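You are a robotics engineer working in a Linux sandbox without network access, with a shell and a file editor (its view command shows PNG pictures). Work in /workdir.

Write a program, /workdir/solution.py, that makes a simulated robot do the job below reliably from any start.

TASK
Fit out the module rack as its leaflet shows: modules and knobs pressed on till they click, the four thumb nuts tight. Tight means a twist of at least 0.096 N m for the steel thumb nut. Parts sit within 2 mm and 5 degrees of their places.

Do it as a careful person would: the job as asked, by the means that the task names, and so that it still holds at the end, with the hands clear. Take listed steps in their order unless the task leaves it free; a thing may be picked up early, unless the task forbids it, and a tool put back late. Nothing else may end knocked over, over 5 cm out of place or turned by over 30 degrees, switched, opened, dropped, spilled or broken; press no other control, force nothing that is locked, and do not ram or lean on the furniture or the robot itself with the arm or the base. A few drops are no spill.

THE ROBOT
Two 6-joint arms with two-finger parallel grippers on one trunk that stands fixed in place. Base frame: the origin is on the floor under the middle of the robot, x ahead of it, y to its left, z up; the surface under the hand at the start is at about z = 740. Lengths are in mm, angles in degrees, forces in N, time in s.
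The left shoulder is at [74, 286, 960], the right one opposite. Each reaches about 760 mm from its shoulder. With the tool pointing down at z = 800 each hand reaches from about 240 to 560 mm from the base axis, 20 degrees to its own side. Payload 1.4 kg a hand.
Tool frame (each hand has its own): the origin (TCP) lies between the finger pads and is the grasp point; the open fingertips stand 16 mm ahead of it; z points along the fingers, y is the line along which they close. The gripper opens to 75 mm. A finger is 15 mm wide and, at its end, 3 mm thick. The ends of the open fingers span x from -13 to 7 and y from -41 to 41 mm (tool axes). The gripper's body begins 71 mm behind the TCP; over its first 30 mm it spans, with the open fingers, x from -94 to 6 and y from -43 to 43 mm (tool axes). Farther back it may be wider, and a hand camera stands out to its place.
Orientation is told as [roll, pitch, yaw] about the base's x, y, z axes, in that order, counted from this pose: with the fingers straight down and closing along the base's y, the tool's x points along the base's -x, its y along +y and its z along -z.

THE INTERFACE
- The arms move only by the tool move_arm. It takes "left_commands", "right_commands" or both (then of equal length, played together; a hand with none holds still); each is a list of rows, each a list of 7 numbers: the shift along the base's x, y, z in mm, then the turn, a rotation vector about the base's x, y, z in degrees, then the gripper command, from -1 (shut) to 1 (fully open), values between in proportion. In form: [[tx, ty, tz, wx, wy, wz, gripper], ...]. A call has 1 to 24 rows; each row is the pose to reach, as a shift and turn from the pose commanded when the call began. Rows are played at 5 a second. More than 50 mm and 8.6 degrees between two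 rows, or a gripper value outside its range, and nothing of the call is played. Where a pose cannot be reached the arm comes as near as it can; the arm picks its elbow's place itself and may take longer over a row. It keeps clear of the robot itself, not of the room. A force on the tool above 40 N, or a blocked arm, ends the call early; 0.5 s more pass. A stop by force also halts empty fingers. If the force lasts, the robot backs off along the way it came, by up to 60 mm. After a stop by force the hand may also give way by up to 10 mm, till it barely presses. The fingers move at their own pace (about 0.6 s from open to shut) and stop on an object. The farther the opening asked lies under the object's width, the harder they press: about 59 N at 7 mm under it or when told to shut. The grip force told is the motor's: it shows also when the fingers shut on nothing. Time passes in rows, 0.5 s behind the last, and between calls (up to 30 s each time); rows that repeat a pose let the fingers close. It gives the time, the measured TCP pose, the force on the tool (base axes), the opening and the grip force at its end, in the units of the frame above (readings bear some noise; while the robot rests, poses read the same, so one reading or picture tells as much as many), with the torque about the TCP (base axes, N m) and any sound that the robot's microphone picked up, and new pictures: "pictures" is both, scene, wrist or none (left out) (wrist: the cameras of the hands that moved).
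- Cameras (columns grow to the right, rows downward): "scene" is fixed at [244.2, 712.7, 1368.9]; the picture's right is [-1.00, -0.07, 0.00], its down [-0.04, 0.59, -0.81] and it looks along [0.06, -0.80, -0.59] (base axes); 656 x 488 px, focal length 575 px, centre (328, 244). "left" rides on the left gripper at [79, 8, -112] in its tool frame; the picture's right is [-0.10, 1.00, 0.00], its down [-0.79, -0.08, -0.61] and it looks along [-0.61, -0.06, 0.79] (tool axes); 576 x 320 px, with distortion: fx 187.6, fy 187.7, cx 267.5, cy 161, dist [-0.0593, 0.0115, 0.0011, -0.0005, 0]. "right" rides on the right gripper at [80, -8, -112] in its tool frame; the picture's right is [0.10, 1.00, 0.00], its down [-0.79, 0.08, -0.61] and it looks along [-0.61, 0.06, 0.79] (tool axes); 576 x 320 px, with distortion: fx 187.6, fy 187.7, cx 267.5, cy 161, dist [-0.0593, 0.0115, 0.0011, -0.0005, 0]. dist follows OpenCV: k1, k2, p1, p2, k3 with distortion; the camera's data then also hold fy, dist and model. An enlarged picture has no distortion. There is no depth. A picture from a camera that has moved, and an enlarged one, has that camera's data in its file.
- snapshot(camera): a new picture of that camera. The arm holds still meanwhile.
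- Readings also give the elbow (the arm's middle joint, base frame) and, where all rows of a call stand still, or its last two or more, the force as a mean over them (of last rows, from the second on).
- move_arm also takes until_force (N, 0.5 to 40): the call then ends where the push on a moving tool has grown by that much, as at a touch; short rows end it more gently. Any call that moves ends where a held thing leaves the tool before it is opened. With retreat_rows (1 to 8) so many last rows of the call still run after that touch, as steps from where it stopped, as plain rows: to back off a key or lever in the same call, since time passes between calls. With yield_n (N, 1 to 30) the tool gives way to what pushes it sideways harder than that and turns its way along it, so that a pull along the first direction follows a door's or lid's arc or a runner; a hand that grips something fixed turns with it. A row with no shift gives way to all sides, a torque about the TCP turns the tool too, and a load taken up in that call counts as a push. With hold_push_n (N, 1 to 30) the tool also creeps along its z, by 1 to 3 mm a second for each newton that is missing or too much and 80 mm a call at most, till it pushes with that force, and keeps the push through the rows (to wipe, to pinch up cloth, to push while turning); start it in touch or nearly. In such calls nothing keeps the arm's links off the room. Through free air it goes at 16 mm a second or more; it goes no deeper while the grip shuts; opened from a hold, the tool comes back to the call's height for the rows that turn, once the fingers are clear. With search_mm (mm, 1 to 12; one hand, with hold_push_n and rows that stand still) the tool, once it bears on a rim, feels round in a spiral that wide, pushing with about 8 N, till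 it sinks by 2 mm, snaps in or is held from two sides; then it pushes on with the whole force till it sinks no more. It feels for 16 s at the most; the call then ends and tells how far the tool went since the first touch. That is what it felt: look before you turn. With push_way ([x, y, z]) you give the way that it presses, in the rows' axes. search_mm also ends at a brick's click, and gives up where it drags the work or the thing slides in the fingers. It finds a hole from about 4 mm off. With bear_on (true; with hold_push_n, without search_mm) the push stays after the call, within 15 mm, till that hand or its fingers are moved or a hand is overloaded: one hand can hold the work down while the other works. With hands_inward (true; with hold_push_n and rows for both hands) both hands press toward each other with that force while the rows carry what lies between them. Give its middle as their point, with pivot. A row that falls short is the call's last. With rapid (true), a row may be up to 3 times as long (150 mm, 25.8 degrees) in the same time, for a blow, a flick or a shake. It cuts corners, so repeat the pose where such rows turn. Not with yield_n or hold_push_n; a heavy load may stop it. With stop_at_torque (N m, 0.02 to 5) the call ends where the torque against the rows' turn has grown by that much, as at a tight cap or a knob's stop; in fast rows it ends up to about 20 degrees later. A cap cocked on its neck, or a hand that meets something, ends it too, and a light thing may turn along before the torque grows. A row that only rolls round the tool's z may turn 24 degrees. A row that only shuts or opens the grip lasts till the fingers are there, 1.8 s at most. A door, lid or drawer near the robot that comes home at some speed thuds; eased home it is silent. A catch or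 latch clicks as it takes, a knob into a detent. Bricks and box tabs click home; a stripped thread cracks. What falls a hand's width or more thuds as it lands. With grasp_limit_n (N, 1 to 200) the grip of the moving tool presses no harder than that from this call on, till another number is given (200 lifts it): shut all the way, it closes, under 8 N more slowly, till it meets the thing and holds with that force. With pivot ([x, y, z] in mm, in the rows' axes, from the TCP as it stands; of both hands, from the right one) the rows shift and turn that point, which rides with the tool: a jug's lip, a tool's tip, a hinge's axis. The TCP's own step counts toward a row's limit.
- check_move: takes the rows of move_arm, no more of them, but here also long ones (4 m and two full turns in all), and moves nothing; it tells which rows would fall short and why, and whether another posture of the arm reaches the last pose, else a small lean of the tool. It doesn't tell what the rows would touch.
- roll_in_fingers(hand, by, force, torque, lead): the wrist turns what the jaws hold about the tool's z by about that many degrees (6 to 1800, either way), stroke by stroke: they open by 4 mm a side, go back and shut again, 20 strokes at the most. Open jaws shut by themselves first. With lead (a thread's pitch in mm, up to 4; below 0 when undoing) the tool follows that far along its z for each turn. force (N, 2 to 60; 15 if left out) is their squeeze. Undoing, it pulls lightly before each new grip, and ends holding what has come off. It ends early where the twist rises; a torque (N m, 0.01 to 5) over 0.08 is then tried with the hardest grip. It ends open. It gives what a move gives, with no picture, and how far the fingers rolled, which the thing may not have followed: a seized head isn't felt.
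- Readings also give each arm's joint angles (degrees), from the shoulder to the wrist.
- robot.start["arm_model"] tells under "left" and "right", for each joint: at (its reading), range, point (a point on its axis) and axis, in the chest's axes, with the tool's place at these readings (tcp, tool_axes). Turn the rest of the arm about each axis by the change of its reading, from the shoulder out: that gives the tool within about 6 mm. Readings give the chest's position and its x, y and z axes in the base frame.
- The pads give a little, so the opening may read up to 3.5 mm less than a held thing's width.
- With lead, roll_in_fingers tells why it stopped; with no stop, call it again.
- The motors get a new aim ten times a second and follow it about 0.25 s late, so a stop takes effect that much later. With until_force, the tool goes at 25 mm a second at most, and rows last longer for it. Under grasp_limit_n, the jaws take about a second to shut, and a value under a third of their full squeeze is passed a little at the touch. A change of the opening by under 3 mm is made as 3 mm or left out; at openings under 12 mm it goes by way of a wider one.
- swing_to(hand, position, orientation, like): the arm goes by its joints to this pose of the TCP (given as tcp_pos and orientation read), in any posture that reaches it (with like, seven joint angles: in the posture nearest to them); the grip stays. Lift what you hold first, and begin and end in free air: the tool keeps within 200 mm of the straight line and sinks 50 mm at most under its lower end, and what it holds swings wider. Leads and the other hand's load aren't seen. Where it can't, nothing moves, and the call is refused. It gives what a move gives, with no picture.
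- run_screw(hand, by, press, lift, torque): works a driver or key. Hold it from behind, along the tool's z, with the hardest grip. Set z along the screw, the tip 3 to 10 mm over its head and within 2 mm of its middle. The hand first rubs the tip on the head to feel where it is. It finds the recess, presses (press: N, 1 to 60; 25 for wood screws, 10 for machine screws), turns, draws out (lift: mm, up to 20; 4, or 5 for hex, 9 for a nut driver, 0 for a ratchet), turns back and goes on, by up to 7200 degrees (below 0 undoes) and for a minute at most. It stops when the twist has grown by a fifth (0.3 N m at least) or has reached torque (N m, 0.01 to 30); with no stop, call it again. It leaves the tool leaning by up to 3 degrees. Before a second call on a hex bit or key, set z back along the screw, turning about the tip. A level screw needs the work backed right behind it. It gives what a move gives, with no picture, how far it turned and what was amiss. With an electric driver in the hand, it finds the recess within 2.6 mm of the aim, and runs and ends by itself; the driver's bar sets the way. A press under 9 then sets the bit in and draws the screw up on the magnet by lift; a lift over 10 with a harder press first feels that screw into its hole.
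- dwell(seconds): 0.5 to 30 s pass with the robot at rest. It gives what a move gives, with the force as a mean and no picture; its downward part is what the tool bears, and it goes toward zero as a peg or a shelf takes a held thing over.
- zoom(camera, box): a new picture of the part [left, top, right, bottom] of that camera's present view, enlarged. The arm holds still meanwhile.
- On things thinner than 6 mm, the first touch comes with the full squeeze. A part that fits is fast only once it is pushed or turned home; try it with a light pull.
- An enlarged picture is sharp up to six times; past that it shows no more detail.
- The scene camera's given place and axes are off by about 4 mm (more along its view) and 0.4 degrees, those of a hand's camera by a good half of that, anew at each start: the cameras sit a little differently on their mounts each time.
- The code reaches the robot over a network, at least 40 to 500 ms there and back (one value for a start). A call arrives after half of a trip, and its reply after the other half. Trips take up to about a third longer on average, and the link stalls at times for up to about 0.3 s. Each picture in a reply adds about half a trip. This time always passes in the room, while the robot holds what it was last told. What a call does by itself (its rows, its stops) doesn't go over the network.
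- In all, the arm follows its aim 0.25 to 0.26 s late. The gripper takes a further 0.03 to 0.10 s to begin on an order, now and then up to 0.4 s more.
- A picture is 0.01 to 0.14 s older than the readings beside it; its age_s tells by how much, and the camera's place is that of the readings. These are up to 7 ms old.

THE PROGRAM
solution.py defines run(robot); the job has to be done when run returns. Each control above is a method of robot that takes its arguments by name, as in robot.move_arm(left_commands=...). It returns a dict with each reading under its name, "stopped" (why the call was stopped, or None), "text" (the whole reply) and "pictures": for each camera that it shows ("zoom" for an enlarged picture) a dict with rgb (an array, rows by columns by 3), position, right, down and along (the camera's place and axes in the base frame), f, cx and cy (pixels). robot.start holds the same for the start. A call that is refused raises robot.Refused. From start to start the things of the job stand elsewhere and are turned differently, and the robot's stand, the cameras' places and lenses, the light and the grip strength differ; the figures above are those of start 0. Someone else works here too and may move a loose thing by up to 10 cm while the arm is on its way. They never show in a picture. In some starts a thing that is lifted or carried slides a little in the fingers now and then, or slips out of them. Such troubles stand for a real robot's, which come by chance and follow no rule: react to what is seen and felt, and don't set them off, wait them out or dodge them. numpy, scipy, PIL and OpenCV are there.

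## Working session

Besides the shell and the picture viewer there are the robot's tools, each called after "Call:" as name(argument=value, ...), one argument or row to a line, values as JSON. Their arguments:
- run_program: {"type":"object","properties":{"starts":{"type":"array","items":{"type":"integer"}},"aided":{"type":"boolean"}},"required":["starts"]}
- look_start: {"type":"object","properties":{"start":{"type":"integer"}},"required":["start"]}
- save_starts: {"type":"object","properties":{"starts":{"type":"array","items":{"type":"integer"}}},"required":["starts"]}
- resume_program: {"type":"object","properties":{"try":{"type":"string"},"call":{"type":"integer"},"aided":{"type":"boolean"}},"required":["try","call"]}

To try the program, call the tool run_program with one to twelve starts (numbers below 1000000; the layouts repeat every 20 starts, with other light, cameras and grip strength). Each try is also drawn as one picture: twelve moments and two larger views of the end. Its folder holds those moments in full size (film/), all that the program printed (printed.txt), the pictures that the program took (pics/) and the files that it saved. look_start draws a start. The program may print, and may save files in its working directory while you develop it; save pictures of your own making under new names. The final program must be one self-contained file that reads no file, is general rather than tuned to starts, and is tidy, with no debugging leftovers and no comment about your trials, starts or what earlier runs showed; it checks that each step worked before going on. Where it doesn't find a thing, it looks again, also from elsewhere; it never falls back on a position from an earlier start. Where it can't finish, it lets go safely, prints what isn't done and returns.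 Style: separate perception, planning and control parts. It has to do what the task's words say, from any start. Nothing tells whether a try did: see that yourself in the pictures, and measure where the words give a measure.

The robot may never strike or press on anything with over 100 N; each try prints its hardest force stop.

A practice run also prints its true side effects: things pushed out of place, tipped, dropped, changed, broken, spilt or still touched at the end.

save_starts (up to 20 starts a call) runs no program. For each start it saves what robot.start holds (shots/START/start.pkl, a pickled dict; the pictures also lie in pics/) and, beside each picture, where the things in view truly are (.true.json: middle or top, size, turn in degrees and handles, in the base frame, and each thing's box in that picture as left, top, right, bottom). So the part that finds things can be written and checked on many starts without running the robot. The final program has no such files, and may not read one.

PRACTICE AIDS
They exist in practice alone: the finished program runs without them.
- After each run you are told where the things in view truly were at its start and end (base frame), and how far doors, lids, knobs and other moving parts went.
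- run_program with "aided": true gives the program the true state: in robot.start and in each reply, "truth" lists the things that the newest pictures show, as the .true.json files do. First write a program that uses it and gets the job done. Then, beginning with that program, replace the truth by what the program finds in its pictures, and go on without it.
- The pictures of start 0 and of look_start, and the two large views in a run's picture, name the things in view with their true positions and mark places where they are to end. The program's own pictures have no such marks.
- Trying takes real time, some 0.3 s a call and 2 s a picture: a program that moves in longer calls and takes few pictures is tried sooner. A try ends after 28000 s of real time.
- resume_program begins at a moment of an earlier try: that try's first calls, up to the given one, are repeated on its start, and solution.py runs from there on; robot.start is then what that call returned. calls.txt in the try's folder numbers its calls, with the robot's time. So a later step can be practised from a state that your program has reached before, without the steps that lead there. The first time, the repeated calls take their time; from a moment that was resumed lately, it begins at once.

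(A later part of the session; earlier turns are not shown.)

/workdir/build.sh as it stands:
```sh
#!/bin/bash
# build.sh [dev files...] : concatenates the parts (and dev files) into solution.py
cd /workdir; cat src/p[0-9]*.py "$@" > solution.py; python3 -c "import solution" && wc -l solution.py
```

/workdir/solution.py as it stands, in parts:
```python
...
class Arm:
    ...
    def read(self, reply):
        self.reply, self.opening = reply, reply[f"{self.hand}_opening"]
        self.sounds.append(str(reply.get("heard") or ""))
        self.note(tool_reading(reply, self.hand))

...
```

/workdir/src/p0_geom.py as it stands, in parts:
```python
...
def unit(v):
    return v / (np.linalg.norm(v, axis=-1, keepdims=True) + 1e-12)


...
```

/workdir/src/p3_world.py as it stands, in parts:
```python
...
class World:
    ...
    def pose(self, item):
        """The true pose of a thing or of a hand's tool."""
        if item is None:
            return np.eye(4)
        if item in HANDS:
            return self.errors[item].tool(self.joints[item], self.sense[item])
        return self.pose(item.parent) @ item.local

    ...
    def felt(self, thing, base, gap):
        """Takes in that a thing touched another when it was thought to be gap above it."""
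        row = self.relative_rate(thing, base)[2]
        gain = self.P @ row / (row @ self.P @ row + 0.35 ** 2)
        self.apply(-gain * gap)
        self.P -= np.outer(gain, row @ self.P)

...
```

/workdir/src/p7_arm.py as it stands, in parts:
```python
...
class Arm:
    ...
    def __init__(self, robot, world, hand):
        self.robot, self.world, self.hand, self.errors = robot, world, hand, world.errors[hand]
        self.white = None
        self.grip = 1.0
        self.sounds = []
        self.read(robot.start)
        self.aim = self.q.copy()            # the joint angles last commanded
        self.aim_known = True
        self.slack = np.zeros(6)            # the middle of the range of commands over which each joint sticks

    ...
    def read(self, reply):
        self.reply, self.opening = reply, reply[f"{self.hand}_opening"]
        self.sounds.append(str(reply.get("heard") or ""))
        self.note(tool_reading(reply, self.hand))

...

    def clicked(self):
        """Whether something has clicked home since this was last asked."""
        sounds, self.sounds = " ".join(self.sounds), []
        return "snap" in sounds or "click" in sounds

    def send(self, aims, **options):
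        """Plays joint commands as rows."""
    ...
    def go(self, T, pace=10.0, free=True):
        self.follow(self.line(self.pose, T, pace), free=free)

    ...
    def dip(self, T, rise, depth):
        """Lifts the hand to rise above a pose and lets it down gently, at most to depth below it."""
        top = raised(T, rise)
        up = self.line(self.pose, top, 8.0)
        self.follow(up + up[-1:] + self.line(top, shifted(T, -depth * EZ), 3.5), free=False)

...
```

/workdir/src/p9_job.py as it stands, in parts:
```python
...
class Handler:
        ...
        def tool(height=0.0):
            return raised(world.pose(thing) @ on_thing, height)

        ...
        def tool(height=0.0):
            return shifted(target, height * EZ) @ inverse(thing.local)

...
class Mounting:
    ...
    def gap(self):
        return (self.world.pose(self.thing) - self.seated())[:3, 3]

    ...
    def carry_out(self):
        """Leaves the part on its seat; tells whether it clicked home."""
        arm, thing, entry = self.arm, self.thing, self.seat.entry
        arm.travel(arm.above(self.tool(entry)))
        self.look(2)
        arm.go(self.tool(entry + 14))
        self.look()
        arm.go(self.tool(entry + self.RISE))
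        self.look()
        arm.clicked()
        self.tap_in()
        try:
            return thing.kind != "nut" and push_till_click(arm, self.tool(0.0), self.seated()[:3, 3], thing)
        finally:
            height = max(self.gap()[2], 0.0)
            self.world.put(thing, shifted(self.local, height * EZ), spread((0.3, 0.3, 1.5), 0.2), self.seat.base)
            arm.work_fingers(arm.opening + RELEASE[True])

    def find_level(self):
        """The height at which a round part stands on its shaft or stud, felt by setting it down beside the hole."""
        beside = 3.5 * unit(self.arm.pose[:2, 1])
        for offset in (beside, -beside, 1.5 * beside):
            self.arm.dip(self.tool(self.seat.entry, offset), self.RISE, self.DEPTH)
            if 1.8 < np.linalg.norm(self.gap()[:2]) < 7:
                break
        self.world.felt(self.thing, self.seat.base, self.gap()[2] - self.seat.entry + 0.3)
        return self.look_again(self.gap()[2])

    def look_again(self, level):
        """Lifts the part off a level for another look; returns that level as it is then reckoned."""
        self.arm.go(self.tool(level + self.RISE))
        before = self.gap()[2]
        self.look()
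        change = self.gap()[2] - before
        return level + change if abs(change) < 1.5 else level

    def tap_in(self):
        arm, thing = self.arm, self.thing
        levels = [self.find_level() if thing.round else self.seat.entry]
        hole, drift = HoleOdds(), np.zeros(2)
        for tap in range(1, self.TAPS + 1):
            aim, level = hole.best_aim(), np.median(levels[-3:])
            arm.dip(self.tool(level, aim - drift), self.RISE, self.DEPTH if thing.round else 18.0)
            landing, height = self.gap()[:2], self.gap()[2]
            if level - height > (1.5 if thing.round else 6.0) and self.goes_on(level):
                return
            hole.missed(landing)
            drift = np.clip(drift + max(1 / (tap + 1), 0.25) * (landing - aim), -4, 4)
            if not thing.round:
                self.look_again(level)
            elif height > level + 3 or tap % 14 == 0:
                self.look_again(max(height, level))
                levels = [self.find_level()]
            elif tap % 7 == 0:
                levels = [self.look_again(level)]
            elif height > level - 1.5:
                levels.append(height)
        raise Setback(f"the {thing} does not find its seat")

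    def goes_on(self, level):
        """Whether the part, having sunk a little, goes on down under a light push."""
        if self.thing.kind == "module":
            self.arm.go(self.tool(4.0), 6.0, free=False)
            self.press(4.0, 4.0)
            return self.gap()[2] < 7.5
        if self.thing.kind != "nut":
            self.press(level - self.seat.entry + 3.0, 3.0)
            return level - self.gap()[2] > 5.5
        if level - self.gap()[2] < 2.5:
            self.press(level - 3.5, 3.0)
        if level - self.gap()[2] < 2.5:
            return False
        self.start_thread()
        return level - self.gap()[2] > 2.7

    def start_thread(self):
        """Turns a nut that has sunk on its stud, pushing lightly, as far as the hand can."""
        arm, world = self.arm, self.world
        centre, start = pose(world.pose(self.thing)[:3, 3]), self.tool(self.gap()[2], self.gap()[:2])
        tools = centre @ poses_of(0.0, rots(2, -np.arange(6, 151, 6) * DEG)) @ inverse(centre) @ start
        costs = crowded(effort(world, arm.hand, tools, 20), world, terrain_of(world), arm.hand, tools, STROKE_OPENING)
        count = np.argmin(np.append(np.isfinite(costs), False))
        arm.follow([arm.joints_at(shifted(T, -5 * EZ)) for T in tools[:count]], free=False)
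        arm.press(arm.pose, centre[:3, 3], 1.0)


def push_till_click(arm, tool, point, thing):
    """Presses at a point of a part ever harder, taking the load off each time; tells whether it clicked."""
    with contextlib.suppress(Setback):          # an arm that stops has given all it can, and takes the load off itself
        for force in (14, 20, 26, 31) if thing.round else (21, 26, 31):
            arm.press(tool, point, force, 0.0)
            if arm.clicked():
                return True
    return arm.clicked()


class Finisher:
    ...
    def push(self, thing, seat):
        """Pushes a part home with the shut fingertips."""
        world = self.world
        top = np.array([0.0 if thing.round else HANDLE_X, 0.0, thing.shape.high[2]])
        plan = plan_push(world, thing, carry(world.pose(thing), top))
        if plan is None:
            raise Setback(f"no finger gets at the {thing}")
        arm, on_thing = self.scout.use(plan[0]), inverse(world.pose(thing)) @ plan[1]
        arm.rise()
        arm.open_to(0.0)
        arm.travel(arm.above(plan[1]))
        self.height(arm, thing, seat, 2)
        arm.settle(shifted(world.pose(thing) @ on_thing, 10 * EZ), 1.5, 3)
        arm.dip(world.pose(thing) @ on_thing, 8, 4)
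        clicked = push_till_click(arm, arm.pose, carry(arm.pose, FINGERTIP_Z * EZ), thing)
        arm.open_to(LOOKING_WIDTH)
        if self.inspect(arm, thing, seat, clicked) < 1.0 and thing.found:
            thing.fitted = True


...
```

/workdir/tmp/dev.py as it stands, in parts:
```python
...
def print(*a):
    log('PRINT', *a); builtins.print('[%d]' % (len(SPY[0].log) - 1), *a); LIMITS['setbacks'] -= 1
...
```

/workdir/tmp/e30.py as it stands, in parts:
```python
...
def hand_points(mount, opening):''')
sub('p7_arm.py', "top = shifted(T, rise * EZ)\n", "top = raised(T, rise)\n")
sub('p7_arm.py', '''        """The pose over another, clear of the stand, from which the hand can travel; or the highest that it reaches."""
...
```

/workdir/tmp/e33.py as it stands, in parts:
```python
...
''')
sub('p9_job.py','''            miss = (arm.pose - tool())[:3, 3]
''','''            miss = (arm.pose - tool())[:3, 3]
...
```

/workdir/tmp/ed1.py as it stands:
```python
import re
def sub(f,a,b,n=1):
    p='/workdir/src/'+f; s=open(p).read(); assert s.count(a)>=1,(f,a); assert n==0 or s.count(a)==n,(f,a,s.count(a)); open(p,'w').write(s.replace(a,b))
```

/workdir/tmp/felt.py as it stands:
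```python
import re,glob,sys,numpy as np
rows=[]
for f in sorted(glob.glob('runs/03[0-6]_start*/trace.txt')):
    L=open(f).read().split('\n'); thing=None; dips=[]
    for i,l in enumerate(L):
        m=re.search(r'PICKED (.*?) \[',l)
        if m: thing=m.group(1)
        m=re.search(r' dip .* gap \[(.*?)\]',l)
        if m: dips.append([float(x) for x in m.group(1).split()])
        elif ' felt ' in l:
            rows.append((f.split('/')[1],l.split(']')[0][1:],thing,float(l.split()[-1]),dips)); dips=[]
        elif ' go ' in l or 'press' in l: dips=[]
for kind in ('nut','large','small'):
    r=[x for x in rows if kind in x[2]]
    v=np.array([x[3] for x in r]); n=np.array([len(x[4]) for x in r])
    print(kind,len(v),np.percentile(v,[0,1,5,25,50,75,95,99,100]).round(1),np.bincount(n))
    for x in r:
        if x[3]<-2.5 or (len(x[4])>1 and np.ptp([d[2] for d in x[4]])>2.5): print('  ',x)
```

```bash
cd /workdir; cat runs/03[0-6]_start*/trace.txt | grep "heard" | sed 's/.*heard/heard/' | cut -c1-60 | sort | uniq -c | sort -rn | head; grep -l "pop" runs/03[0-6]_start*/trace.txt; grep -n "^Seat\|def seat_of" -A9 src/p6_plan.py | head -40
cd tmp; python3 - <<'E'
from ed1 import sub
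sub('p7_arm.py','''        self.sounds = []
''','''        self.clicked = False                # whether something has been heard to click home
''')
sub('p7_arm.py','''        self.sounds.append(str(reply.get("heard") or ""))
''','''        self.clicked |= any(sound in str(reply.get("heard")) for sound in ("snap", "click"))
''')
sub('p7_arm.py','''    def clicked(self):
        """Whether something has clicked home since this was last asked."""
        sounds, self.sounds = " ".join(self.sounds), []
        return "snap" in sounds or "click" in sounds

''','')
sub('p9_job.py','''        arm.clicked()
        self.tap_in()''','''        arm.clicked = False
        self.tap_in()''')
sub('p9_job.py','''            if arm.clicked():
                return True
    return arm.clicked()''','''            if arm.clicked:
                break
    return arm.clicked''')
sub('p9_job.py','''        arm.dip(world.pose(thing) @ on_thing, 8, 4)
''','''        arm.clicked = False
        arm.dip(world.pose(thing) @ on_thing, 8, 4)
''')
sub('p9_job.py','''        beside = 3.5 * unit(self.arm.pose[:2, 1])
        for offset in (beside, -beside, 1.5 * beside):
            self.arm.dip(self.tool(self.seat.entry, offset), self.RISE, self.DEPTH)
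            if 1.8 < np.linalg.norm(self.gap()[:2]) < 7:
                break
        self.world.felt(self.thing, self.seat.base, self.gap()[2] - self.seat.entry + 0.3)
        return self.look_again(self.gap()[2])
''','''        entry, beside = self.seat.entry, 3.5 * unit(self.arm.pose[:2, 1])
        for offset in (beside, -beside, 1.5 * beside):
            self.arm.dip(self.tool(entry, offset), self.RISE, self.DEPTH)
            aside, sunk = np.linalg.norm(self.gap()[:2]), entry - self.gap()[2]
            if self.thing.kind != "nut" and sunk > 2.5 and aside < 5 and self.goes_on(entry):
                break
            if (2.5 if sunk > 2 else 1.8) < aside < 7:
                self.world.felt(self.thing, self.seat.base, self.gap()[2] - entry + 0.3)
                return self.look_again(self.gap()[2])
            if sunk > 2:
                self.arm.go(self.tool(entry + self.RISE, self.gap()[:2]))
        return entry
''')
sub('p9_job.py','''        for tap in range(1, self.TAPS + 1):
            aim, level''','''        for tap in range(1, self.TAPS + 1):
            if self.on_shaft(self.seat.entry):
                return
            aim, level''')
sub('p9_job.py','''            return level - self.gap()[2] > 5.5
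''','''            return self.on_shaft(level)
''')
sub('p9_job.py','''    def start_thread(self):''','''    def on_shaft(self, level):
        """Whether the part is a knob that has clicked, or is far below the level of its shaft's top."""
        return self.thing in self.world.knobs and (self.arm.clicked or level - self.gap()[2] > 5.5)

    def start_thread(self):''')
E
cd ..; grep -n "self.knobs\b" src/p3_world.py; grep -n "class Thing" -A12 src/p3_world.py
```

```text
    415 heard': 'snap'}
      6 heard': 'pop'}
      3 heard': 'thud'}
runs/034_start272/trace.txt
runs/034_start274/trace.txt
runs/036_start310/trace.txt
8:Seat = namedtuple("Seat", "base local entry")
9-# A way to pinch a thing, in its frame: the line of closing is y of axes; the fingertips stay short of the faces.
10-Pinch = namedtuple("Pinch", "centre axes width cost faces")
11-# held is the thing's pose in the tool frame; centre is the point of the thing that lies between the pads.
12-Grasp = namedtuple("Grasp", "cost hand tool held centre width opening")
13-Rest = namedtuple("Rest", "turn settled cost")
14-# A grasp, and the pose to which it brings the thing: its seat if final, else a place on the board.
15-Move = namedtuple("Move", "cost grasp target final")
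16-
17-STEEPEST = np.cos(56 * DEG)         # the fingers never point farther from straight down
--
28:def seat_of(world, thing, colour):
29-    if thing.kind == "module":
30-        return Seat(world.rack, pose((0, SLOT_Y[colour], SEAT_Z)), 52.0)
31-    if thing.kind == "nut":
32-        return Seat(world.rack, pose((HOLE_X, SLOT_Y[colour], SEAT_Z + PANEL_Z)), STUD_TOP - SEAT_Z - PANEL_Z)
33-    return Seat(world.modules[colour], pose((SHAFT_X[thing.kind], 0, KNOB_Z)), SHAFT_TOP - KNOB_Z)
34-
35-
36-def pinches(thing):
37-    if thing.kind == "module":
117:        self.knobs = [Thing(size, colour, knob_shape(size, colour)) for size in SHAFT_X for colour in COLOURS]
119:        self.parts = [*self.modules.values(), *self.nuts, *self.knobs]
20:class Thing:
21-    """A rigid thing. Its pose is kept relative to its parent: another thing, a hand's name, or None for the room."""
22-
23-    def __init__(self, kind, colour, shape):
24-        self.kind, self.colour, self.shape = kind, colour, shape
25-        self.parent, self.local = None, None
26-        self.slot = None                # its place in the covariance
27-        self.sure = False               # whether it has been looked at closely where it lies
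28-        self.score = 0.0                # how well it matched when it was found
29-        self.doubts = 0                 # in how many pictures on end it has not matched
30-        self.last_place = None
31-        self.fitted = False
32-        self.fallen = False             # whether it has slipped out of the fingers and lies as it fell
```

```bash
cd /workdir; export OPENBLAS_NUM_THREADS=1; ./build.sh tmp/dev.py; python3 -c "
import ast,sys; ast.parse(open('solution.py').read()); import solution; print('ok')"
```

```text
3061 solution.py
ok
```

Call:
run_program(
  starts=[321,323,325,326,328,336,339,330,332,334,320,324],
)

```text
start 321: the program ran to its end; ended at 1855 s after 849 calls; force stops 0; side effects: none; picture: runs/037_start321/film.png
truly, at the start (base frame, mm): red module middle [471.0, -225.0, 786.0], turned -90.0 degrees; large red knob middle [356.0, -131.0, 758.0], turned 89.0 degrees; small red knob middle [311.0, -109.0, 758.0], turned 4.0 degrees; steel thumb nut middle [261.0, -27.0, 756.0], turned 92.0 degrees; blue module middle [471.0, 190.0, 786.0], turned -90.0 degrees; large blue knob middle [283.0, 202.0, 758.0], turned -172.0 degrees; small blue knob middle [342.0, -205.0, 758.0], turned 13.0 degrees; steel thumb nut middle [420.0, 143.0, 756.0], turned -105.0 degrees; yellow module middle [471.0, -150.0, 786.0], turned -90.0 degrees; large yellow knob middle [308.0, -17.0, 758.0], turned 152.0 degrees; small yellow knob middle [419.0, -102.0, 758.0], turned -37.0 degrees; steel thumb nut middle [358.0, -25.0, 756.0], turned -121.0 degrees; green module middle [471.0, 265.0, 786.0], turned -90.0 degrees; large green knob middle [224.0, -141.0, 753.0], turned -50.0 degrees; small green knob middle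 [388.0, 335.0, 758.0], turned 6.0 degrees; steel thumb nut middle [324.0, -168.0, 756.0], turned -155.0 degrees
truly, at the end (base frame, mm): red module middle [461.0, 83.0, 799.0], turned -90.0 degrees; large red knob middle [435.0, 83.0, 826.0], turned 106.0 degrees; small red knob middle [507.0, 83.0, 826.0], turned 26.0 degrees; blue module middle [461.0, 41.0, 799.0], turned -90.0 degrees; small blue knob middle [507.0, 41.0, 826.0], turned 18.0 degrees; steel thumb nut middle [401.0, 83.0, 822.0], turned 113.0 degrees; yellow module middle [461.0, -1.0, 799.0], turned -90.0 degrees; large yellow knob middle [435.0, -1.0, 826.0], turned -53.0 degrees; small yellow knob middle [507.0, -1.0, 826.0], turned -121.0 degrees; steel thumb nut middle [401.0, 41.0, 822.0], turned -29.0 degrees; green module middle [461.0, -43.0, 799.0], turned -90.0 degrees; large green knob middle [435.0, -43.0, 826.0], turned -85.0 degrees; small green knob middle [507.0, -43.0, 826.0], turned -107.0 degrees; steel thumb nut middle [401.0, -43.0, 822.0], turned 108.0 degrees; tape tray middle [304.0, 475.0, 765.0], turned -90.0 degrees; folded teal t-shirt middle [415.0, -479.0, 769.0], turned -89.0 degrees
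[849] The rack is fitted out.

start 323: the program ran to its end; ended at 2087 s after 956 calls; force stops 0; side effects: none; picture: runs/037_start323/film.png
truly, at the start (base frame, mm): red module middle [473.0, -200.0, 770.0], turned -91.0 degrees; large red knob middle [303.0, 123.0, 758.0], turned -69.0 degrees; small red knob middle [231.0, 204.0, 758.0], turned -97.0 degrees; steel thumb nut middle [513.0, 160.0, 756.0], turned 35.0 degrees; blue module middle [421.0, 240.0, 786.0], turned -90.0 degrees; large blue knob middle [236.0, 270.0, 758.0], turned 90.0 degrees; small blue knob middle [205.0, -115.0, 758.0], turned 167.0 degrees; steel thumb nut middle [306.0, -112.0, 756.0], turned -105.0 degrees; yellow module middle [421.0, -100.0, 786.0], turned -90.0 degrees; large yellow knob middle [418.0, 196.0, 758.0], turned -93.0 degrees; small yellow knob middle [265.0, 219.0, 758.0], turned 148.0 degrees; steel thumb nut middle [209.0, 1.0, 756.0], turned -99.0 degrees; green module middle [304.0, 323.0, 770.0], turned 5.0 degrees; large green knob middle [279.0, -215.0, 758.0], turned 99.0 degrees; small green knob middle [459.0, 355.0, 758.0], turned -52.0 degrees; steel thumb nut middle [314.0, 77.0, 756.0], turned -78.0 degrees
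truly, at the end (base frame, mm): red module middle [411.0, 133.0, 799.0], turned -90.0 degrees; large red knob middle [385.0, 133.0, 826.0], turned 92.0 degrees; small red knob middle [457.0, 133.0, 826.0], turned -152.0 degrees; steel thumb nut middle [351.0, 133.0, 822.0], turned 121.0 degrees; blue module middle [411.0, 91.0, 799.0], turned -90.0 degrees; large blue knob middle [385.0, 91.0, 826.0], turned 161.0 degrees; small blue knob middle [457.0, 91.0, 826.0], turned -12.0 degrees; steel thumb nut middle [351.0, 7.0, 822.0], turned -107.0 degrees; yellow module middle [411.0, 49.0, 799.0], turned -90.0 degrees; large yellow knob middle [385.0, 49.0, 826.0], turned 169.0 degrees; small yellow knob middle [457.0, 49.0, 826.0], turned 36.0 degrees; steel thumb nut middle [351.0, 49.0, 822.0], turned 29.0 degrees; green module middle [411.0, 7.0, 799.0], turned -90.0 degrees; large green knob middle [385.0, 7.0, 826.0], turned 162.0 degrees; small green knob middle [457.0, 7.0, 826.0], turned 12.0 degrees; steel thumb nut middle [351.0, 91.0, 822.0], turned 70.0 degrees
[225] Setback: the green module is not as it was last seen.
[956] The rack is fitted out.

start 325: the program ran to its end; ended at 2063 s after 926 calls; force stops 0; side effects: none; picture: runs/037_start325/film.png
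truly, at the start (base frame, mm): red module middle [521.0, -225.0, 786.0], turned -90.0 degrees; large red knob middle [404.0, 86.0, 758.0], turned -73.0 degrees; small red knob middle [442.0, 141.0, 758.0], turned 112.0 degrees; steel thumb nut middle [318.0, 150.0, 756.0], turned 23.0 degrees; blue module middle [521.0, 190.0, 786.0], turned -90.0 degrees; large blue knob middle [400.0, 195.0, 758.0], turned -71.0 degrees; small blue knob middle [388.0, -251.0, 758.0], turned -154.0 degrees; steel thumb nut middle [332.0, 19.0, 756.0], turned -167.0 degrees; yellow module middle [521.0, -150.0, 786.0], turned -90.0 degrees; large yellow knob middle [314.0, -27.0, 758.0], turned 30.0 degrees; small yellow knob middle [382.0, -29.0, 758.0], turned 97.0 degrees; steel thumb nut middle [384.0, -77.0, 756.0], turned -105.0 degrees; green module middle [419.0, 276.0, 770.0], turned 98.0 degrees; large green knob middle [321.0, -231.0, 758.0], turned 33.0 degrees; small green knob middle [461.0, 339.0, 758.0], turned -49.0 degrees; steel thumb nut middle [404.0, 16.0, 756.0], turned 42.0 degrees
truly, at the end (base frame, mm): red module middle [511.0, 83.0, 799.0], turned -90.0 degrees; large red knob middle [485.0, 83.0, 826.0], turned -100.0 degrees; small red knob middle [557.0, 83.0, 826.0], turned 166.0 degrees; steel thumb nut middle [451.0, -43.0, 822.0], turned 149.0 degrees; blue module middle [511.0, 41.0, 799.0], turned -90.0 degrees; large blue knob middle [485.0, 41.0, 826.0], turned -134.0 degrees; yellow module middle [511.0, -1.0, 799.0], turned -90.0 degrees; small yellow knob middle [557.0, -1.0, 826.0], turned 31.0 degrees; green module middle [511.0, -43.0, 799.0], turned -90.0 degrees; large green knob middle [485.0, -43.0, 826.0], turned 9.0 degrees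; small green knob middle [557.0, -43.0, 826.0], turned -79.0 degrees; steel thumb nut middle [451.0, 41.0, 822.0], turned 64.0 degrees; tape tray middle [354.0, 475.0, 765.0], turned -90.0 degrees; folded teal t-shirt middle [465.0, -479.0, 769.0], turned -89.0 degrees; cassette middle [506.0, 405.0, 775.0], turned 177.0 degrees; cassette middle [506.0, 465.0, 775.0], turned -180.0 degrees
[926] The rack is fitted out.

start 326: the program ran to its end; ended at 2044 s after 913 calls; force stops 0; side effects: none; picture: runs/037_start326/film.png
truly, at the start (base frame, mm): red module middle [399.0, -254.0, 770.0], turned -96.0 degrees; large red knob middle [266.0, -3.0, 758.0], turned -104.0 degrees; small red knob middle [359.0, -50.0, 758.0], turned 47.0 degrees; steel thumb nut middle [257.0, 89.0, 756.0], turned -78.0 degrees; blue module middle [469.0, 216.0, 770.0], turned 22.0 degrees; large blue knob middle [277.0, 129.0, 758.0], turned -83.0 degrees; small blue knob middle [248.0, -137.0, 758.0], turned -57.0 degrees; yellow module middle [471.0, -150.0, 786.0], turned -90.0 degrees; large yellow knob middle [304.0, 172.0, 758.0], turned -177.0 degrees; small yellow knob middle [351.0, -100.0, 758.0], turned -35.0 degrees; steel thumb nut middle [374.0, -157.0, 756.0], turned -21.0 degrees; green module middle [357.0, 290.0, 770.0], turned -174.0 degrees; large green knob middle [240.0, -206.0, 758.0], turned -175.0 degrees; small green knob middle [559.0, 308.0, 758.0], turned 51.0 degrees; steel thumb nut middle [470.0, -101.0, 756.0], turned 7.0 degrees; module rack middle [461.0, 20.0, 787.0], turned -90.0 degrees
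truly, at the end (base frame, mm): red module middle [461.0, 83.0, 799.0], turned -90.0 degrees; large red knob middle [435.0, 83.0, 826.0], turned -33.0 degrees; small red knob middle [507.0, 83.0, 826.0], turned 15.0 degrees; steel thumb nut middle [401.0, 82.0, 822.0], turned -20.0 degrees; blue module middle [461.0, 41.0, 799.0], turned -90.0 degrees; large blue knob middle [435.0, 41.0, 826.0], turned 43.0 degrees; small blue knob middle [507.0, 41.0, 826.0], turned -10.0 degrees; steel thumb nut middle [401.0, 40.0, 822.0], turned 69.0 degrees; yellow module middle [461.0, -1.0, 799.0], turned -90.0 degrees; large yellow knob middle [435.0, -1.0, 826.0], turned 110.0 degrees; small yellow knob middle [507.0, -1.0, 826.0], turned -8.0 degrees; steel thumb nut middle [401.0, -44.0, 822.0], turned -103.0 degrees; green module middle [461.0, -43.0, 799.0], turned -90.0 degrees; large green knob middle [435.0, -43.0, 826.0], turned -109.0 degrees; small green knob middle [507.0, -43.0, 826.0], turned 59.0 degrees; steel thumb nut middle [401.0, -2.0, 822.0], turned 7.0 degrees
[913] The rack is fitted out.

start 328: the program ran to its end; ended at 2158 s after 899 calls; force stops 0; side effects: none; picture: runs/037_start328/film.png
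truly, at the start (base frame, mm): red module middle [471.0, -125.0, 786.0], turned -90.0 degrees; large red knob middle [272.0, 99.0, 758.0], turned 11.0 degrees; small red knob middle [261.0, 217.0, 758.0], turned 54.0 degrees; steel thumb nut middle [341.0, 310.0, 756.0], turned 29.0 degrees; blue module middle [471.0, 290.0, 786.0], turned -90.0 degrees; large blue knob middle [279.0, 53.0, 758.0], turned -139.0 degrees; small blue knob middle [245.0, -27.0, 758.0], turned 87.0 degrees; steel thumb nut middle [407.0, 247.0, 756.0], turned 85.0 degrees; yellow module middle [390.0, -53.0, 770.0], turned -92.0 degrees; large yellow knob middle [325.0, 204.0, 758.0], turned 79.0 degrees; small yellow knob middle [273.0, 138.0, 758.0], turned -39.0 degrees; steel thumb nut middle [311.0, 108.0, 756.0], turned 8.0 degrees; green module middle [400.0, 373.0, 770.0], turned -83.0 degrees; small green knob middle [429.0, 448.0, 748.0], turned -167.0 degrees; steel thumb nut middle [524.0, -45.0, 756.0], turned -138.0 degrees; module rack middle [461.0, 120.0, 787.0], turned -90.0 degrees
truly, at the end (base frame, mm): red module middle [461.0, 183.0, 799.0], turned -90.0 degrees; large red knob middle [435.0, 183.0, 826.0], turned 139.0 degrees; small red knob middle [507.0, 184.0, 826.0], turned 6.0 degrees; steel thumb nut middle [401.0, 183.0, 822.0], turned 75.0 degrees; blue module middle [461.0, 141.0, 799.0], turned -90.0 degrees; large blue knob middle [435.0, 141.0, 826.0], turned -37.0 degrees; small blue knob middle [507.0, 141.0, 826.0], turned 49.0 degrees; steel thumb nut middle [401.0, 99.0, 822.0], turned 17.0 degrees; yellow module middle [461.0, 99.0, 799.0], turned -90.0 degrees; large yellow knob middle [435.0, 99.0, 826.0], turned 37.0 degrees; small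 yellow knob middle [507.0, 100.0, 826.0], turned -1.0 degrees; steel thumb nut middle [401.0, 141.0, 822.0], turned 9.0 degrees; green module middle [461.0, 57.0, 799.0], turned -90.0 degrees; large green knob middle [435.0, 57.0, 826.0], turned -50.0 degrees; small green knob middle [507.0, 57.0, 826.0], turned 144.0 degrees; steel thumb nut middle [401.0, 57.0, 822.0], turned -75.0 degrees
[76] Setback: the left arm stopped: stopped in row 7 (left hand): the held thing left the tool; the commanded pose is now the measured one.
[899] The rack is fitted out.

start 336: the program ran to its end; ended at 2362 s after 1099 calls; force stops 0; side effects: none; picture: runs/037_start336/film.png
truly, at the start (base frame, mm): red module middle [471.0, -317.0, 770.0], turned -91.0 degrees; large red knob middle [269.0, -53.0, 758.0], turned 124.0 degrees; small red knob middle [350.0, -37.0, 758.0], turned -123.0 degrees; steel thumb nut middle [263.0, 12.0, 756.0], turned -116.0 degrees; blue module middle [506.0, 141.0, 770.0], turned -93.0 degrees; large blue knob middle [286.0, 170.0, 758.0], turned 90.0 degrees; small blue knob middle [251.0, -230.0, 758.0], turned 60.0 degrees; steel thumb nut middle [280.0, -163.0, 756.0], turned 76.0 degrees; yellow module middle [471.0, -200.0, 786.0], turned -90.0 degrees; large yellow knob middle [338.0, 135.0, 758.0], turned 16.0 degrees; small yellow knob middle [305.0, -13.0, 758.0], turned -159.0 degrees; steel thumb nut middle [272.0, -113.0, 756.0], turned -152.0 degrees; green module middle [456.0, 219.0, 770.0], turned 100.0 degrees; large green knob middle [392.0, -253.0, 758.0], turned 28.0 degrees; small green knob middle [246.0, 85.0, 758.0], turned -39.0 degrees; steel thumb nut middle [564.0, -33.0, 756.0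], turned -4.0 degrees
truly, at the end (base frame, mm): red module middle [426.0, 37.0, 799.0], turned -89.0 degrees; large red knob middle [400.0, 37.0, 826.0], turned 72.0 degrees; small red knob middle [472.0, 38.0, 826.0], turned 93.0 degrees; steel thumb nut middle [366.0, 36.0, 822.0], turned -131.0 degrees; blue module middle [427.0, -5.0, 799.0], turned -89.0 degrees; large blue knob middle [401.0, -5.0, 826.0], turned -164.0 degrees; small blue knob middle [473.0, -4.0, 826.0], turned -6.0 degrees; steel thumb nut middle [368.0, -48.0, 822.0], turned -177.0 degrees; yellow module middle [428.0, -47.0, 799.0], turned -89.0 degrees; large yellow knob middle [402.0, -47.0, 826.0], turned -51.0 degrees; small yellow knob middle [474.0, -46.0, 826.0], turned 81.0 degrees; steel thumb nut middle [369.0, -90.0, 822.0], turned 128.0 degrees; green module middle [429.0, -89.0, 799.0], turned -89.0 degrees; large green knob middle [403.0, -89.0, 826.0], turned -78.0 degrees; small green knob middle [475.0, -88.0, 826.0], turned -179.0 degrees; steel thumb nut middle [367.0, -6.0, 822.0], turned 87.0 degrees
[577] Setback: the fingers did not close on the thumb nut as planned.
[1099] The rack is fitted out.

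start 339: the program ran to its end; ended at 1962 s after 905 calls; force stops 0; side effects: none; picture: runs/037_start339/film.png
truly, at the start (base frame, mm): red module middle [535.0, -364.0, 770.0], turned -87.0 degrees; large red knob middle [348.0, -256.0, 758.0], turned -26.0 degrees; small red knob middle [356.0, -13.0, 758.0], turned -9.0 degrees; steel thumb nut middle [468.0, 43.0, 756.0], turned -3.0 degrees; blue module middle [471.0, 90.0, 786.0], turned -90.0 degrees; large blue knob middle [303.0, 81.0, 758.0], turned -53.0 degrees; small blue knob middle [376.0, -297.0, 758.0], turned 130.0 degrees; yellow module middle [471.0, -250.0, 786.0], turned -90.0 degrees; large yellow knob middle [315.0, 31.0, 758.0], turned 73.0 degrees; small yellow knob middle [309.0, -195.0, 758.0], turned 64.0 degrees; steel thumb nut middle [329.0, -151.0, 756.0], turned 36.0 degrees; green module middle [471.0, 165.0, 786.0], turned -90.0 degrees; large green knob middle [320.0, -362.0, 758.0], turned -13.0 degrees; steel thumb nut middle [357.0, 115.0, 756.0], turned 18.0 degrees; grey project board middle [401.0, -80.0, 745.0], turned -90.0 degrees; module rack middle [461.0, -80.0, 787.0], turned -90.0 degrees
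truly, at the end (base frame, mm): red module middle [426.0, -19.0, 799.0], turned -91.0 degrees; large red knob middle [400.0, -19.0, 826.0], turned -89.0 degrees; small red knob middle [472.0, -20.0, 826.0], turned 22.0 degrees; steel thumb nut middle [364.0, -102.0, 822.0], turned 76.0 degrees; blue module middle [425.0, -61.0, 799.0], turned -91.0 degrees; large blue knob middle [399.0, -61.0, 826.0], turned -8.0 degrees; small blue knob middle [471.0, -62.0, 826.0], turned 67.0 degrees; steel thumb nut middle [366.0, -18.0, 822.0], turned -7.0 degrees; yellow module middle [424.0, -103.0, 799.0], turned -91.0 degrees; large yellow knob middle [398.0, -103.0, 826.0], turned -46.0 degrees; small yellow knob middle [470.0, -104.0, 826.0], turned 54.0 degrees; steel thumb nut middle [363.0, -144.0, 822.0], turned 129.0 degrees; green module middle [423.0, -145.0, 799.0], turned -91.0 degrees; large green knob middle [397.0, -145.0, 826.0], turned 53.0 degrees; small green knob middle [469.0, -146.0, 826.0], turned 99.0 degrees; steel thumb nut middle [365.0, -60.0, 822.0], turned 98.0 degrees
[905] The rack is fitted out.

start 330: the program ran to its end; ended at 2133 s after 1011 calls; force stops 0; side effects: none; picture: runs/037_start330/film.png
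truly, at the start (base frame, mm): red module middle [571.0, -275.0, 786.0], turned -90.0 degrees; large red knob middle [375.0, 129.0, 758.0], turned -85.0 degrees; small red knob middle [454.0, 151.0, 758.0], turned 30.0 degrees; steel thumb nut middle [389.0, 81.0, 756.0], turned -147.0 degrees; blue module middle [571.0, 140.0, 786.0], turned -90.0 degrees; large blue knob middle [461.0, 106.0, 758.0], turned -139.0 degrees; small blue knob middle [310.0, -63.0, 748.0], turned 90.0 degrees; steel thumb nut middle [427.0, -29.0, 756.0], turned -102.0 degrees; yellow module middle [571.0, -200.0, 786.0], turned -90.0 degrees; large yellow knob middle [427.0, 18.0, 758.0], turned 66.0 degrees; small yellow knob middle [437.0, -74.0, 758.0], turned -120.0 degrees; steel thumb nut middle [520.0, 94.0, 756.0], turned -164.0 degrees; green module middle [502.0, 236.0, 770.0], turned 92.0 degrees; large green knob middle [311.0, -279.0, 751.0], turned -85.0 degrees; small green knob middle [356.0, 286.0, 758.0], turned -115.0 degrees; steel thumb nut middle [448.0, -188.0, 756.0], turned 78.0 degrees
truly, at the end (base frame, mm): red module middle [561.0, 33.0, 799.0], turned -90.0 degrees; large red knob middle [535.0, 33.0, 826.0], turned 4.0 degrees; small red knob middle [607.0, 33.0, 826.0], turned 96.0 degrees; steel thumb nut middle [501.0, -9.0, 822.0], turned -132.0 degrees; blue module middle [561.0, -9.0, 799.0], turned -90.0 degrees; large blue knob middle [535.0, -9.0, 826.0], turned -58.0 degrees; small blue knob middle [607.0, -9.0, 826.0], turned 175.0 degrees; steel thumb nut middle [501.0, -51.0, 822.0], turned -133.0 degrees; yellow module middle [561.0, -51.0, 799.0], turned -90.0 degrees; large yellow knob middle [535.0, -51.0, 826.0], turned -29.0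 degrees; small yellow knob middle [607.0, -51.0, 826.0], turned 178.0 degrees; steel thumb nut middle [501.0, 33.0, 822.0], turned -78.0 degrees; green module middle [561.0, -93.0, 799.0], turned -90.0 degrees; large green knob middle [535.0, -93.0, 826.0], turned 47.0 degrees; small green knob middle [607.0, -93.0, 826.0], turned -135.0 degrees; steel thumb nut middle [501.0, -93.0, 822.0], turned 112.0 degrees
[905] Setback: the blue small knob has shifted in the fingers.
[1011] The rack is fitted out.

start 332: the program ran to its end; ended at 2309 s after 985 calls; force stops 0; side effects: none; picture: runs/037_start332/film.png
truly, at the start (base frame, mm): red module middle [601.0, -302.0, 770.0], turned 74.0 degrees; large red knob middle [310.0, -28.0, 758.0], turned -176.0 degrees; small red knob middle [403.0, 15.0, 758.0], turned 175.0 degrees; steel thumb nut middle [351.0, -10.0, 756.0], turned 161.0 degrees; blue module middle [521.0, 140.0, 786.0], turned -90.0 degrees; large blue knob middle [350.0, 105.0, 758.0], turned 138.0 degrees; small blue knob middle [452.0, -296.0, 758.0], turned 149.0 degrees; steel thumb nut middle [614.0, 47.0, 756.0], turned -123.0 degrees; yellow module middle [538.0, -166.0, 770.0], turned -83.0 degrees; large yellow knob middle [615.0, -51.0, 758.0], turned 16.0 degrees; small yellow knob middle [314.0, 59.0, 758.0], turned -62.0 degrees; steel thumb nut middle [380.0, -226.0, 756.0], turned -97.0 degrees; green module middle [525.0, 250.0, 770.0], turned 151.0 degrees; large green knob middle [399.0, -268.0, 758.0], turned 125.0 degrees; small green knob middle [374.0, 184.0, 758.0], turned -103.0 degrees; steel thumb nut middle [427.0, 108.0, 756.0], turned 7.0 degrees
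truly, at the end (base frame, mm): red module middle [474.0, 30.0, 799.0], turned -91.0 degrees; large red knob middle [448.0, 30.0, 826.0], turned 135.0 degrees; small red knob middle [520.0, 30.0, 826.0], turned -168.0 degrees; steel thumb nut middle [413.0, -53.0, 822.0], turned 149.0 degrees; blue module middle [474.0, -12.0, 799.0], turned -91.0 degrees; large blue knob middle [448.0, -12.0, 826.0], turned 74.0 degrees; small blue knob middle [520.0, -12.0, 826.0], turned -100.0 degrees; steel thumb nut middle [414.0, -11.0, 822.0], turned -48.0 degrees; yellow module middle [473.0, -54.0, 799.0], turned -90.0 degrees; large yellow knob middle [447.0, -54.0, 826.0], turned -10.0 degrees; small yellow knob middle [519.0, -54.0, 826.0], turned -75.0 degrees; steel thumb nut middle [413.0, -95.0, 822.0], turned -58.0 degrees; green module middle [473.0, -96.0, 799.0], turned -91.0 degrees; large green knob middle [447.0, -96.0, 826.0], turned 90.0 degrees; small green knob middle [519.0, -96.0, 826.0], turned -106.0 degrees; steel thumb nut middle [414.0, 31.0, 822.0], turned -132.0 degrees
[79] Setback: the red small knob is not as it was last seen.
[237] Setback: the right arm stopped: stopped in row 9 (right hand): the held thing left the tool; the commanded pose is now the measured one.
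[985] The rack is fitted out.

start 334: the program ran to its end; ended at 2473 s after 1014 calls; force stops 0; side effects: none; picture: runs/037_start334/film.png
truly, at the start (base frame, mm): red module middle [521.0, -175.0, 786.0], turned -90.0 degrees; large red knob middle [339.0, 65.0, 758.0], turned -13.0 degrees; small red knob middle [351.0, 249.0, 758.0], turned 39.0 degrees; blue module middle [549.0, 233.0, 770.0], turned 78.0 degrees; large blue knob middle [400.0, 148.0, 758.0], turned -121.0 degrees; small blue knob middle [401.0, -137.0, 758.0], turned -64.0 degrees; steel thumb nut middle [394.0, 87.0, 756.0], turned -124.0 degrees; yellow module middle [521.0, -100.0, 786.0], turned -90.0 degrees; large yellow knob middle [328.0, 19.0, 758.0], turned 32.0 degrees; small yellow knob middle [314.0, -37.0, 758.0], turned -48.0 degrees; steel thumb nut middle [643.0, -72.0, 746.0], turned 41.0 degrees; green module middle [503.0, 364.0, 770.0], turned -72.0 degrees; large green knob middle [322.0, -139.0, 758.0], turned -61.0 degrees; small green knob middle [293.0, 255.0, 758.0], turned 88.0 degrees; steel thumb nut middle [425.0, -72.0, 756.0], turned 34.0 degrees; grey project board middle [451.0, 70.0, 745.0], turned -90.0 degrees
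truly, at the end (base frame, mm): red module middle [473.0, 136.0, 799.0], turned -89.0 degrees; large red knob middle [447.0, 136.0, 826.0], turned 41.0 degrees; small red knob middle [519.0, 137.0, 826.0], turned -11.0 degrees; steel thumb nut middle [414.0, 51.0, 822.0], turned -104.0 degrees; blue module middle [474.0, 94.0, 799.0], turned -89.0 degrees; large blue knob middle [448.0, 93.0, 826.0], turned 116.0 degrees; small blue knob middle [520.0, 95.0, 826.0], turned -36.0 degrees; steel thumb nut middle [414.0, 93.0, 822.0], turned -27.0 degrees; yellow module middle [474.0, 52.0, 799.0], turned -89.0 degrees; large yellow knob middle [448.0, 52.0, 826.0], turned -11.0 degrees; small yellow knob middle [520.0, 53.0, 826.0], turned -40.0 degrees; steel thumb nut middle [415.0, 9.0, 822.0], turned 113.0 degrees; green module middle [475.0, 10.0, 799.0], turned -89.0 degrees; large green knob middle [449.0, 10.0, 826.0], turned -17.0 degrees; small green knob middle [521.0, 11.0, 826.0], turned 107.0 degrees; tape tray middle [354.0, 525.0, 765.0], turned -90.0 degrees
[1014] The rack is fitted out.

start 320: the program ran to its end; ended at 2429 s after 974 calls; force stops 0; side effects: none; picture: runs/037_start320/film.png
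truly, at the start (base frame, mm): red module middle [383.0, -289.0, 770.0], turned -109.0 degrees; large red knob middle [284.0, -206.0, 758.0], turned -75.0 degrees; small red knob middle [214.0, 119.0, 758.0], turned 132.0 degrees; steel thumb nut middle [256.0, 156.0, 756.0], turned -63.0 degrees; blue module middle [421.0, 140.0, 786.0], turned -90.0 degrees; large blue knob middle [297.0, 147.0, 758.0], turned 65.0 degrees; small blue knob middle [283.0, -324.0, 758.0], turned 140.0 degrees; steel thumb nut middle [253.0, 78.0, 756.0], turned -112.0 degrees; yellow module middle [421.0, -200.0, 786.0], turned -90.0 degrees; large yellow knob middle [288.0, -104.0, 758.0], turned 164.0 degrees; small yellow knob middle [291.0, -27.0, 758.0], turned -56.0 degrees; steel thumb nut middle [235.0, -85.0, 756.0], turned -152.0 degrees; green module middle [454.0, 242.0, 770.0], turned -28.0 degrees; large green knob middle [282.0, -271.0, 758.0], turned 132.0 degrees; small green knob middle [170.0, 267.0, 748.0], turned 85.0 degrees; steel thumb nut middle [226.0, -209.0, 756.0], turned 110.0 degrees
truly, at the end (base frame, mm): red module middle [411.0, 34.0, 799.0], turned -90.0 degrees; large red knob middle [385.0, 34.0, 826.0], turned -43.0 degrees; small red knob middle [457.0, 34.0, 826.0], turned -104.0 degrees; steel thumb nut middle [351.0, 34.0, 822.0], turned -45.0 degrees; blue module middle [411.0, -8.0, 799.0], turned -90.0 degrees; large blue knob middle [385.0, -8.0, 826.0], turned 13.0 degrees; small blue knob middle [457.0, -8.0, 826.0], turned -83.0 degrees; steel thumb nut middle [351.0, -8.0, 822.0], turned -91.0 degrees; yellow module middle [411.0, -50.0, 799.0], turned -90.0 degrees; large yellow knob middle [385.0, -50.0, 826.0], turned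 75.0 degrees; small yellow knob middle [457.0, -50.0, 826.0], turned 135.0 degrees; steel thumb nut middle [351.0, -92.0, 822.0], turned 150.0 degrees; green module middle [411.0, -92.0, 799.0], turned -90.0 degrees; large green knob middle [385.0, -92.0, 826.0], turned 69.0 degrees; small green knob middle [457.0, -93.0, 826.0], turned -179.0 degrees; steel thumb nut middle [351.0, -50.0, 822.0], turned 120.0 degrees
[126] Setback: the red module has shifted in the fingers.
[129] Setback: the right arm stopped: stopped in row 5 (right hand): the held thing left the tool; the commanded pose is now the measured one.
[974] The rack is fitted out.

start 324: the program ran to its end; ended at 2194 s after 943 calls; force stops 0; side effects: none; picture: runs/037_start324/film.png
truly, at the start (base frame, mm): red module middle [571.0, -225.0, 786.0], turned -90.0 degrees; large red knob middle [445.0, -172.0, 758.0], turned 114.0 degrees; small red knob middle [430.0, -34.0, 758.0], turned 125.0 degrees; steel thumb nut middle [394.0, 180.0, 756.0], turned -87.0 degrees; blue module middle [571.0, 190.0, 786.0], turned -90.0 degrees; large blue knob middle [384.0, 82.0, 758.0], turned -121.0 degrees; small blue knob middle [320.0, -240.0, 748.0], turned 91.0 degrees; steel thumb nut middle [387.0, 27.0, 756.0], turned 92.0 degrees; yellow module middle [571.0, -150.0, 786.0], turned -90.0 degrees; large yellow knob middle [440.0, 122.0, 758.0], turned 11.0 degrees; small yellow knob middle [453.0, 45.0, 758.0], turned -110.0 degrees; steel thumb nut middle [647.0, -104.0, 756.0], turned -43.0 degrees; green module middle [518.0, 259.0, 770.0], turned 104.0 degrees; large green knob middle [326.0, -129.0, 753.0], turned 72.0 degrees; small green knob middle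 [339.0, 139.0, 758.0], turned 25.0 degrees; steel thumb nut middle [588.0, -105.0, 756.0], turned 31.0 degrees
truly, at the end (base frame, mm): red module middle [561.0, 83.0, 799.0], turned -90.0 degrees; large red knob middle [535.0, 83.0, 826.0], turned 46.0 degrees; small red knob middle [607.0, 83.0, 826.0], turned -164.0 degrees; steel thumb nut middle [501.0, 83.0, 822.0], turned -130.0 degrees; blue module middle [561.0, 41.0, 799.0], turned -90.0 degrees; large blue knob middle [535.0, 41.0, 826.0], turned -23.0 degrees; small blue knob middle [607.0, 41.0, 826.0], turned -174.0 degrees; steel thumb nut middle [501.0, 41.0, 822.0], turned 46.0 degrees; yellow module middle [561.0, -1.0, 799.0], turned -90.0 degrees; large yellow knob middle [535.0, -1.0, 826.0], turned -84.0 degrees; small yellow knob middle [607.0, -1.0, 826.0], turned -123.0 degrees; steel thumb nut middle [501.0, -43.0, 822.0], turned -23.0 degrees; green module middle [561.0, -43.0, 799.0], turned -90.0 degrees; large green knob middle [535.0, -43.0, 826.0], turned 163.0 degrees; small green knob middle [607.0, -43.0, 826.0], turned -44.0 degrees; steel thumb nut middle [501.0, -1.0, 822.0], turned 29.0 degrees
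[943] The rack is fitted out.
```

View /workdir/runs/037_start332/film.png

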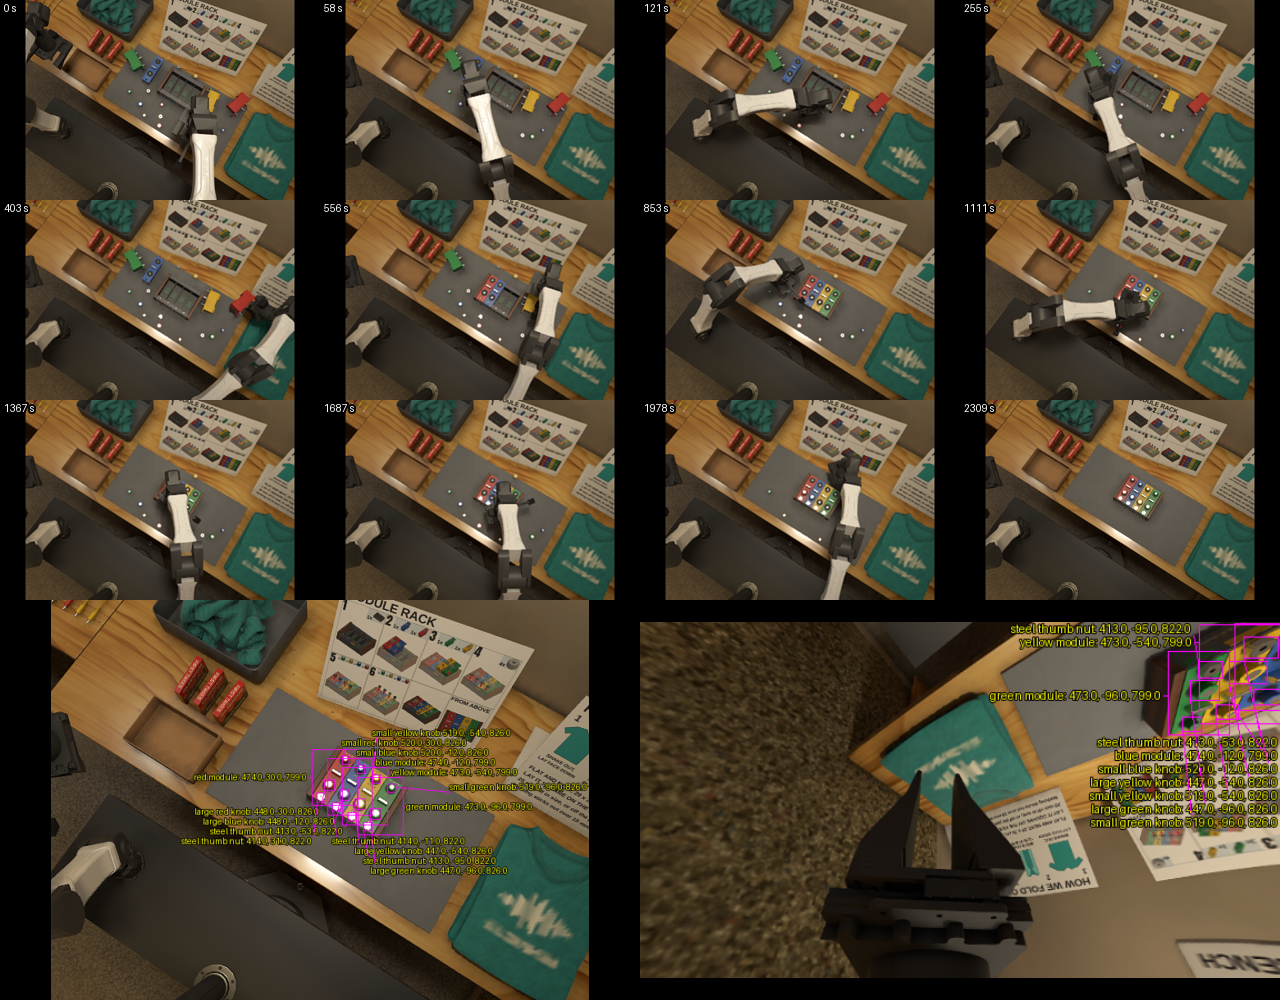

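```bash
cd /workdir; for s in 321 323 325 326 328 336 339 330 332 334 320 324; do f=runs/037_start$s/trace.txt; echo $s snaps $(grep -c "snap'" $f) tight $(grep -c "TIGHT True" $f) pops $(grep -c "pop" $f) thud $(grep -c thud $f) $(tail -1 $f); done; sed -i 's/03\[0-6\]/037/' tmp/felt.py; python3 tmp/felt.py | cut -c1-160
```

```text
321 snaps 12 tight 8 pops 0 thud 0 [849] END 1854.70 cpu 101.73
323 snaps 12 tight 8 pops 0 thud 0 [956] END 2087.00 cpu 167.74
325 snaps 12 tight 8 pops 0 thud 0 [926] END 2062.90 cpu 119.43
326 snaps 12 tight 8 pops 0 thud 0 [913] END 2043.40 cpu 194.34
328 snaps 12 tight 8 pops 0 thud 0 [899] END 2157.40 cpu 137.22
336 snaps 12 tight 8 pops 0 thud 0 [1099] END 2362.00 cpu 205.75
339 snaps 12 tight 8 pops 0 thud 0 [905] END 1961.60 cpu 143.71
330 snaps 12 tight 8 pops 0 thud 0 [1011] END 2132.90 cpu 132.65
332 snaps 12 tight 8 pops 0 thud 0 [985] END 2308.60 cpu 232.23
334 snaps 12 tight 8 pops 0 thud 0 [1014] END 2473.00 cpu 143.21
320 snaps 11 tight 8 pops 0 thud 1 [974] END 2428.60 cpu 173.16
324 snaps 12 tight 8 pops 0 thud 0 [943] END 2193.60 cpu 118.90
nut 50 [-2.1 -1.7 -1.1 -0.2  0.3  0.9  1.3  1.7  1.8] [ 0 48  2]
large 48 [-2.  -2.  -1.8 -1.  -0.7 -0.4  0.4  0.6  0.8] [ 0 46  1  1]
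small 44 [-2.2 -2.2 -1.5 -1.  -0.6 -0.3  0.3  0.9  1. ] [ 0 43  1]
```

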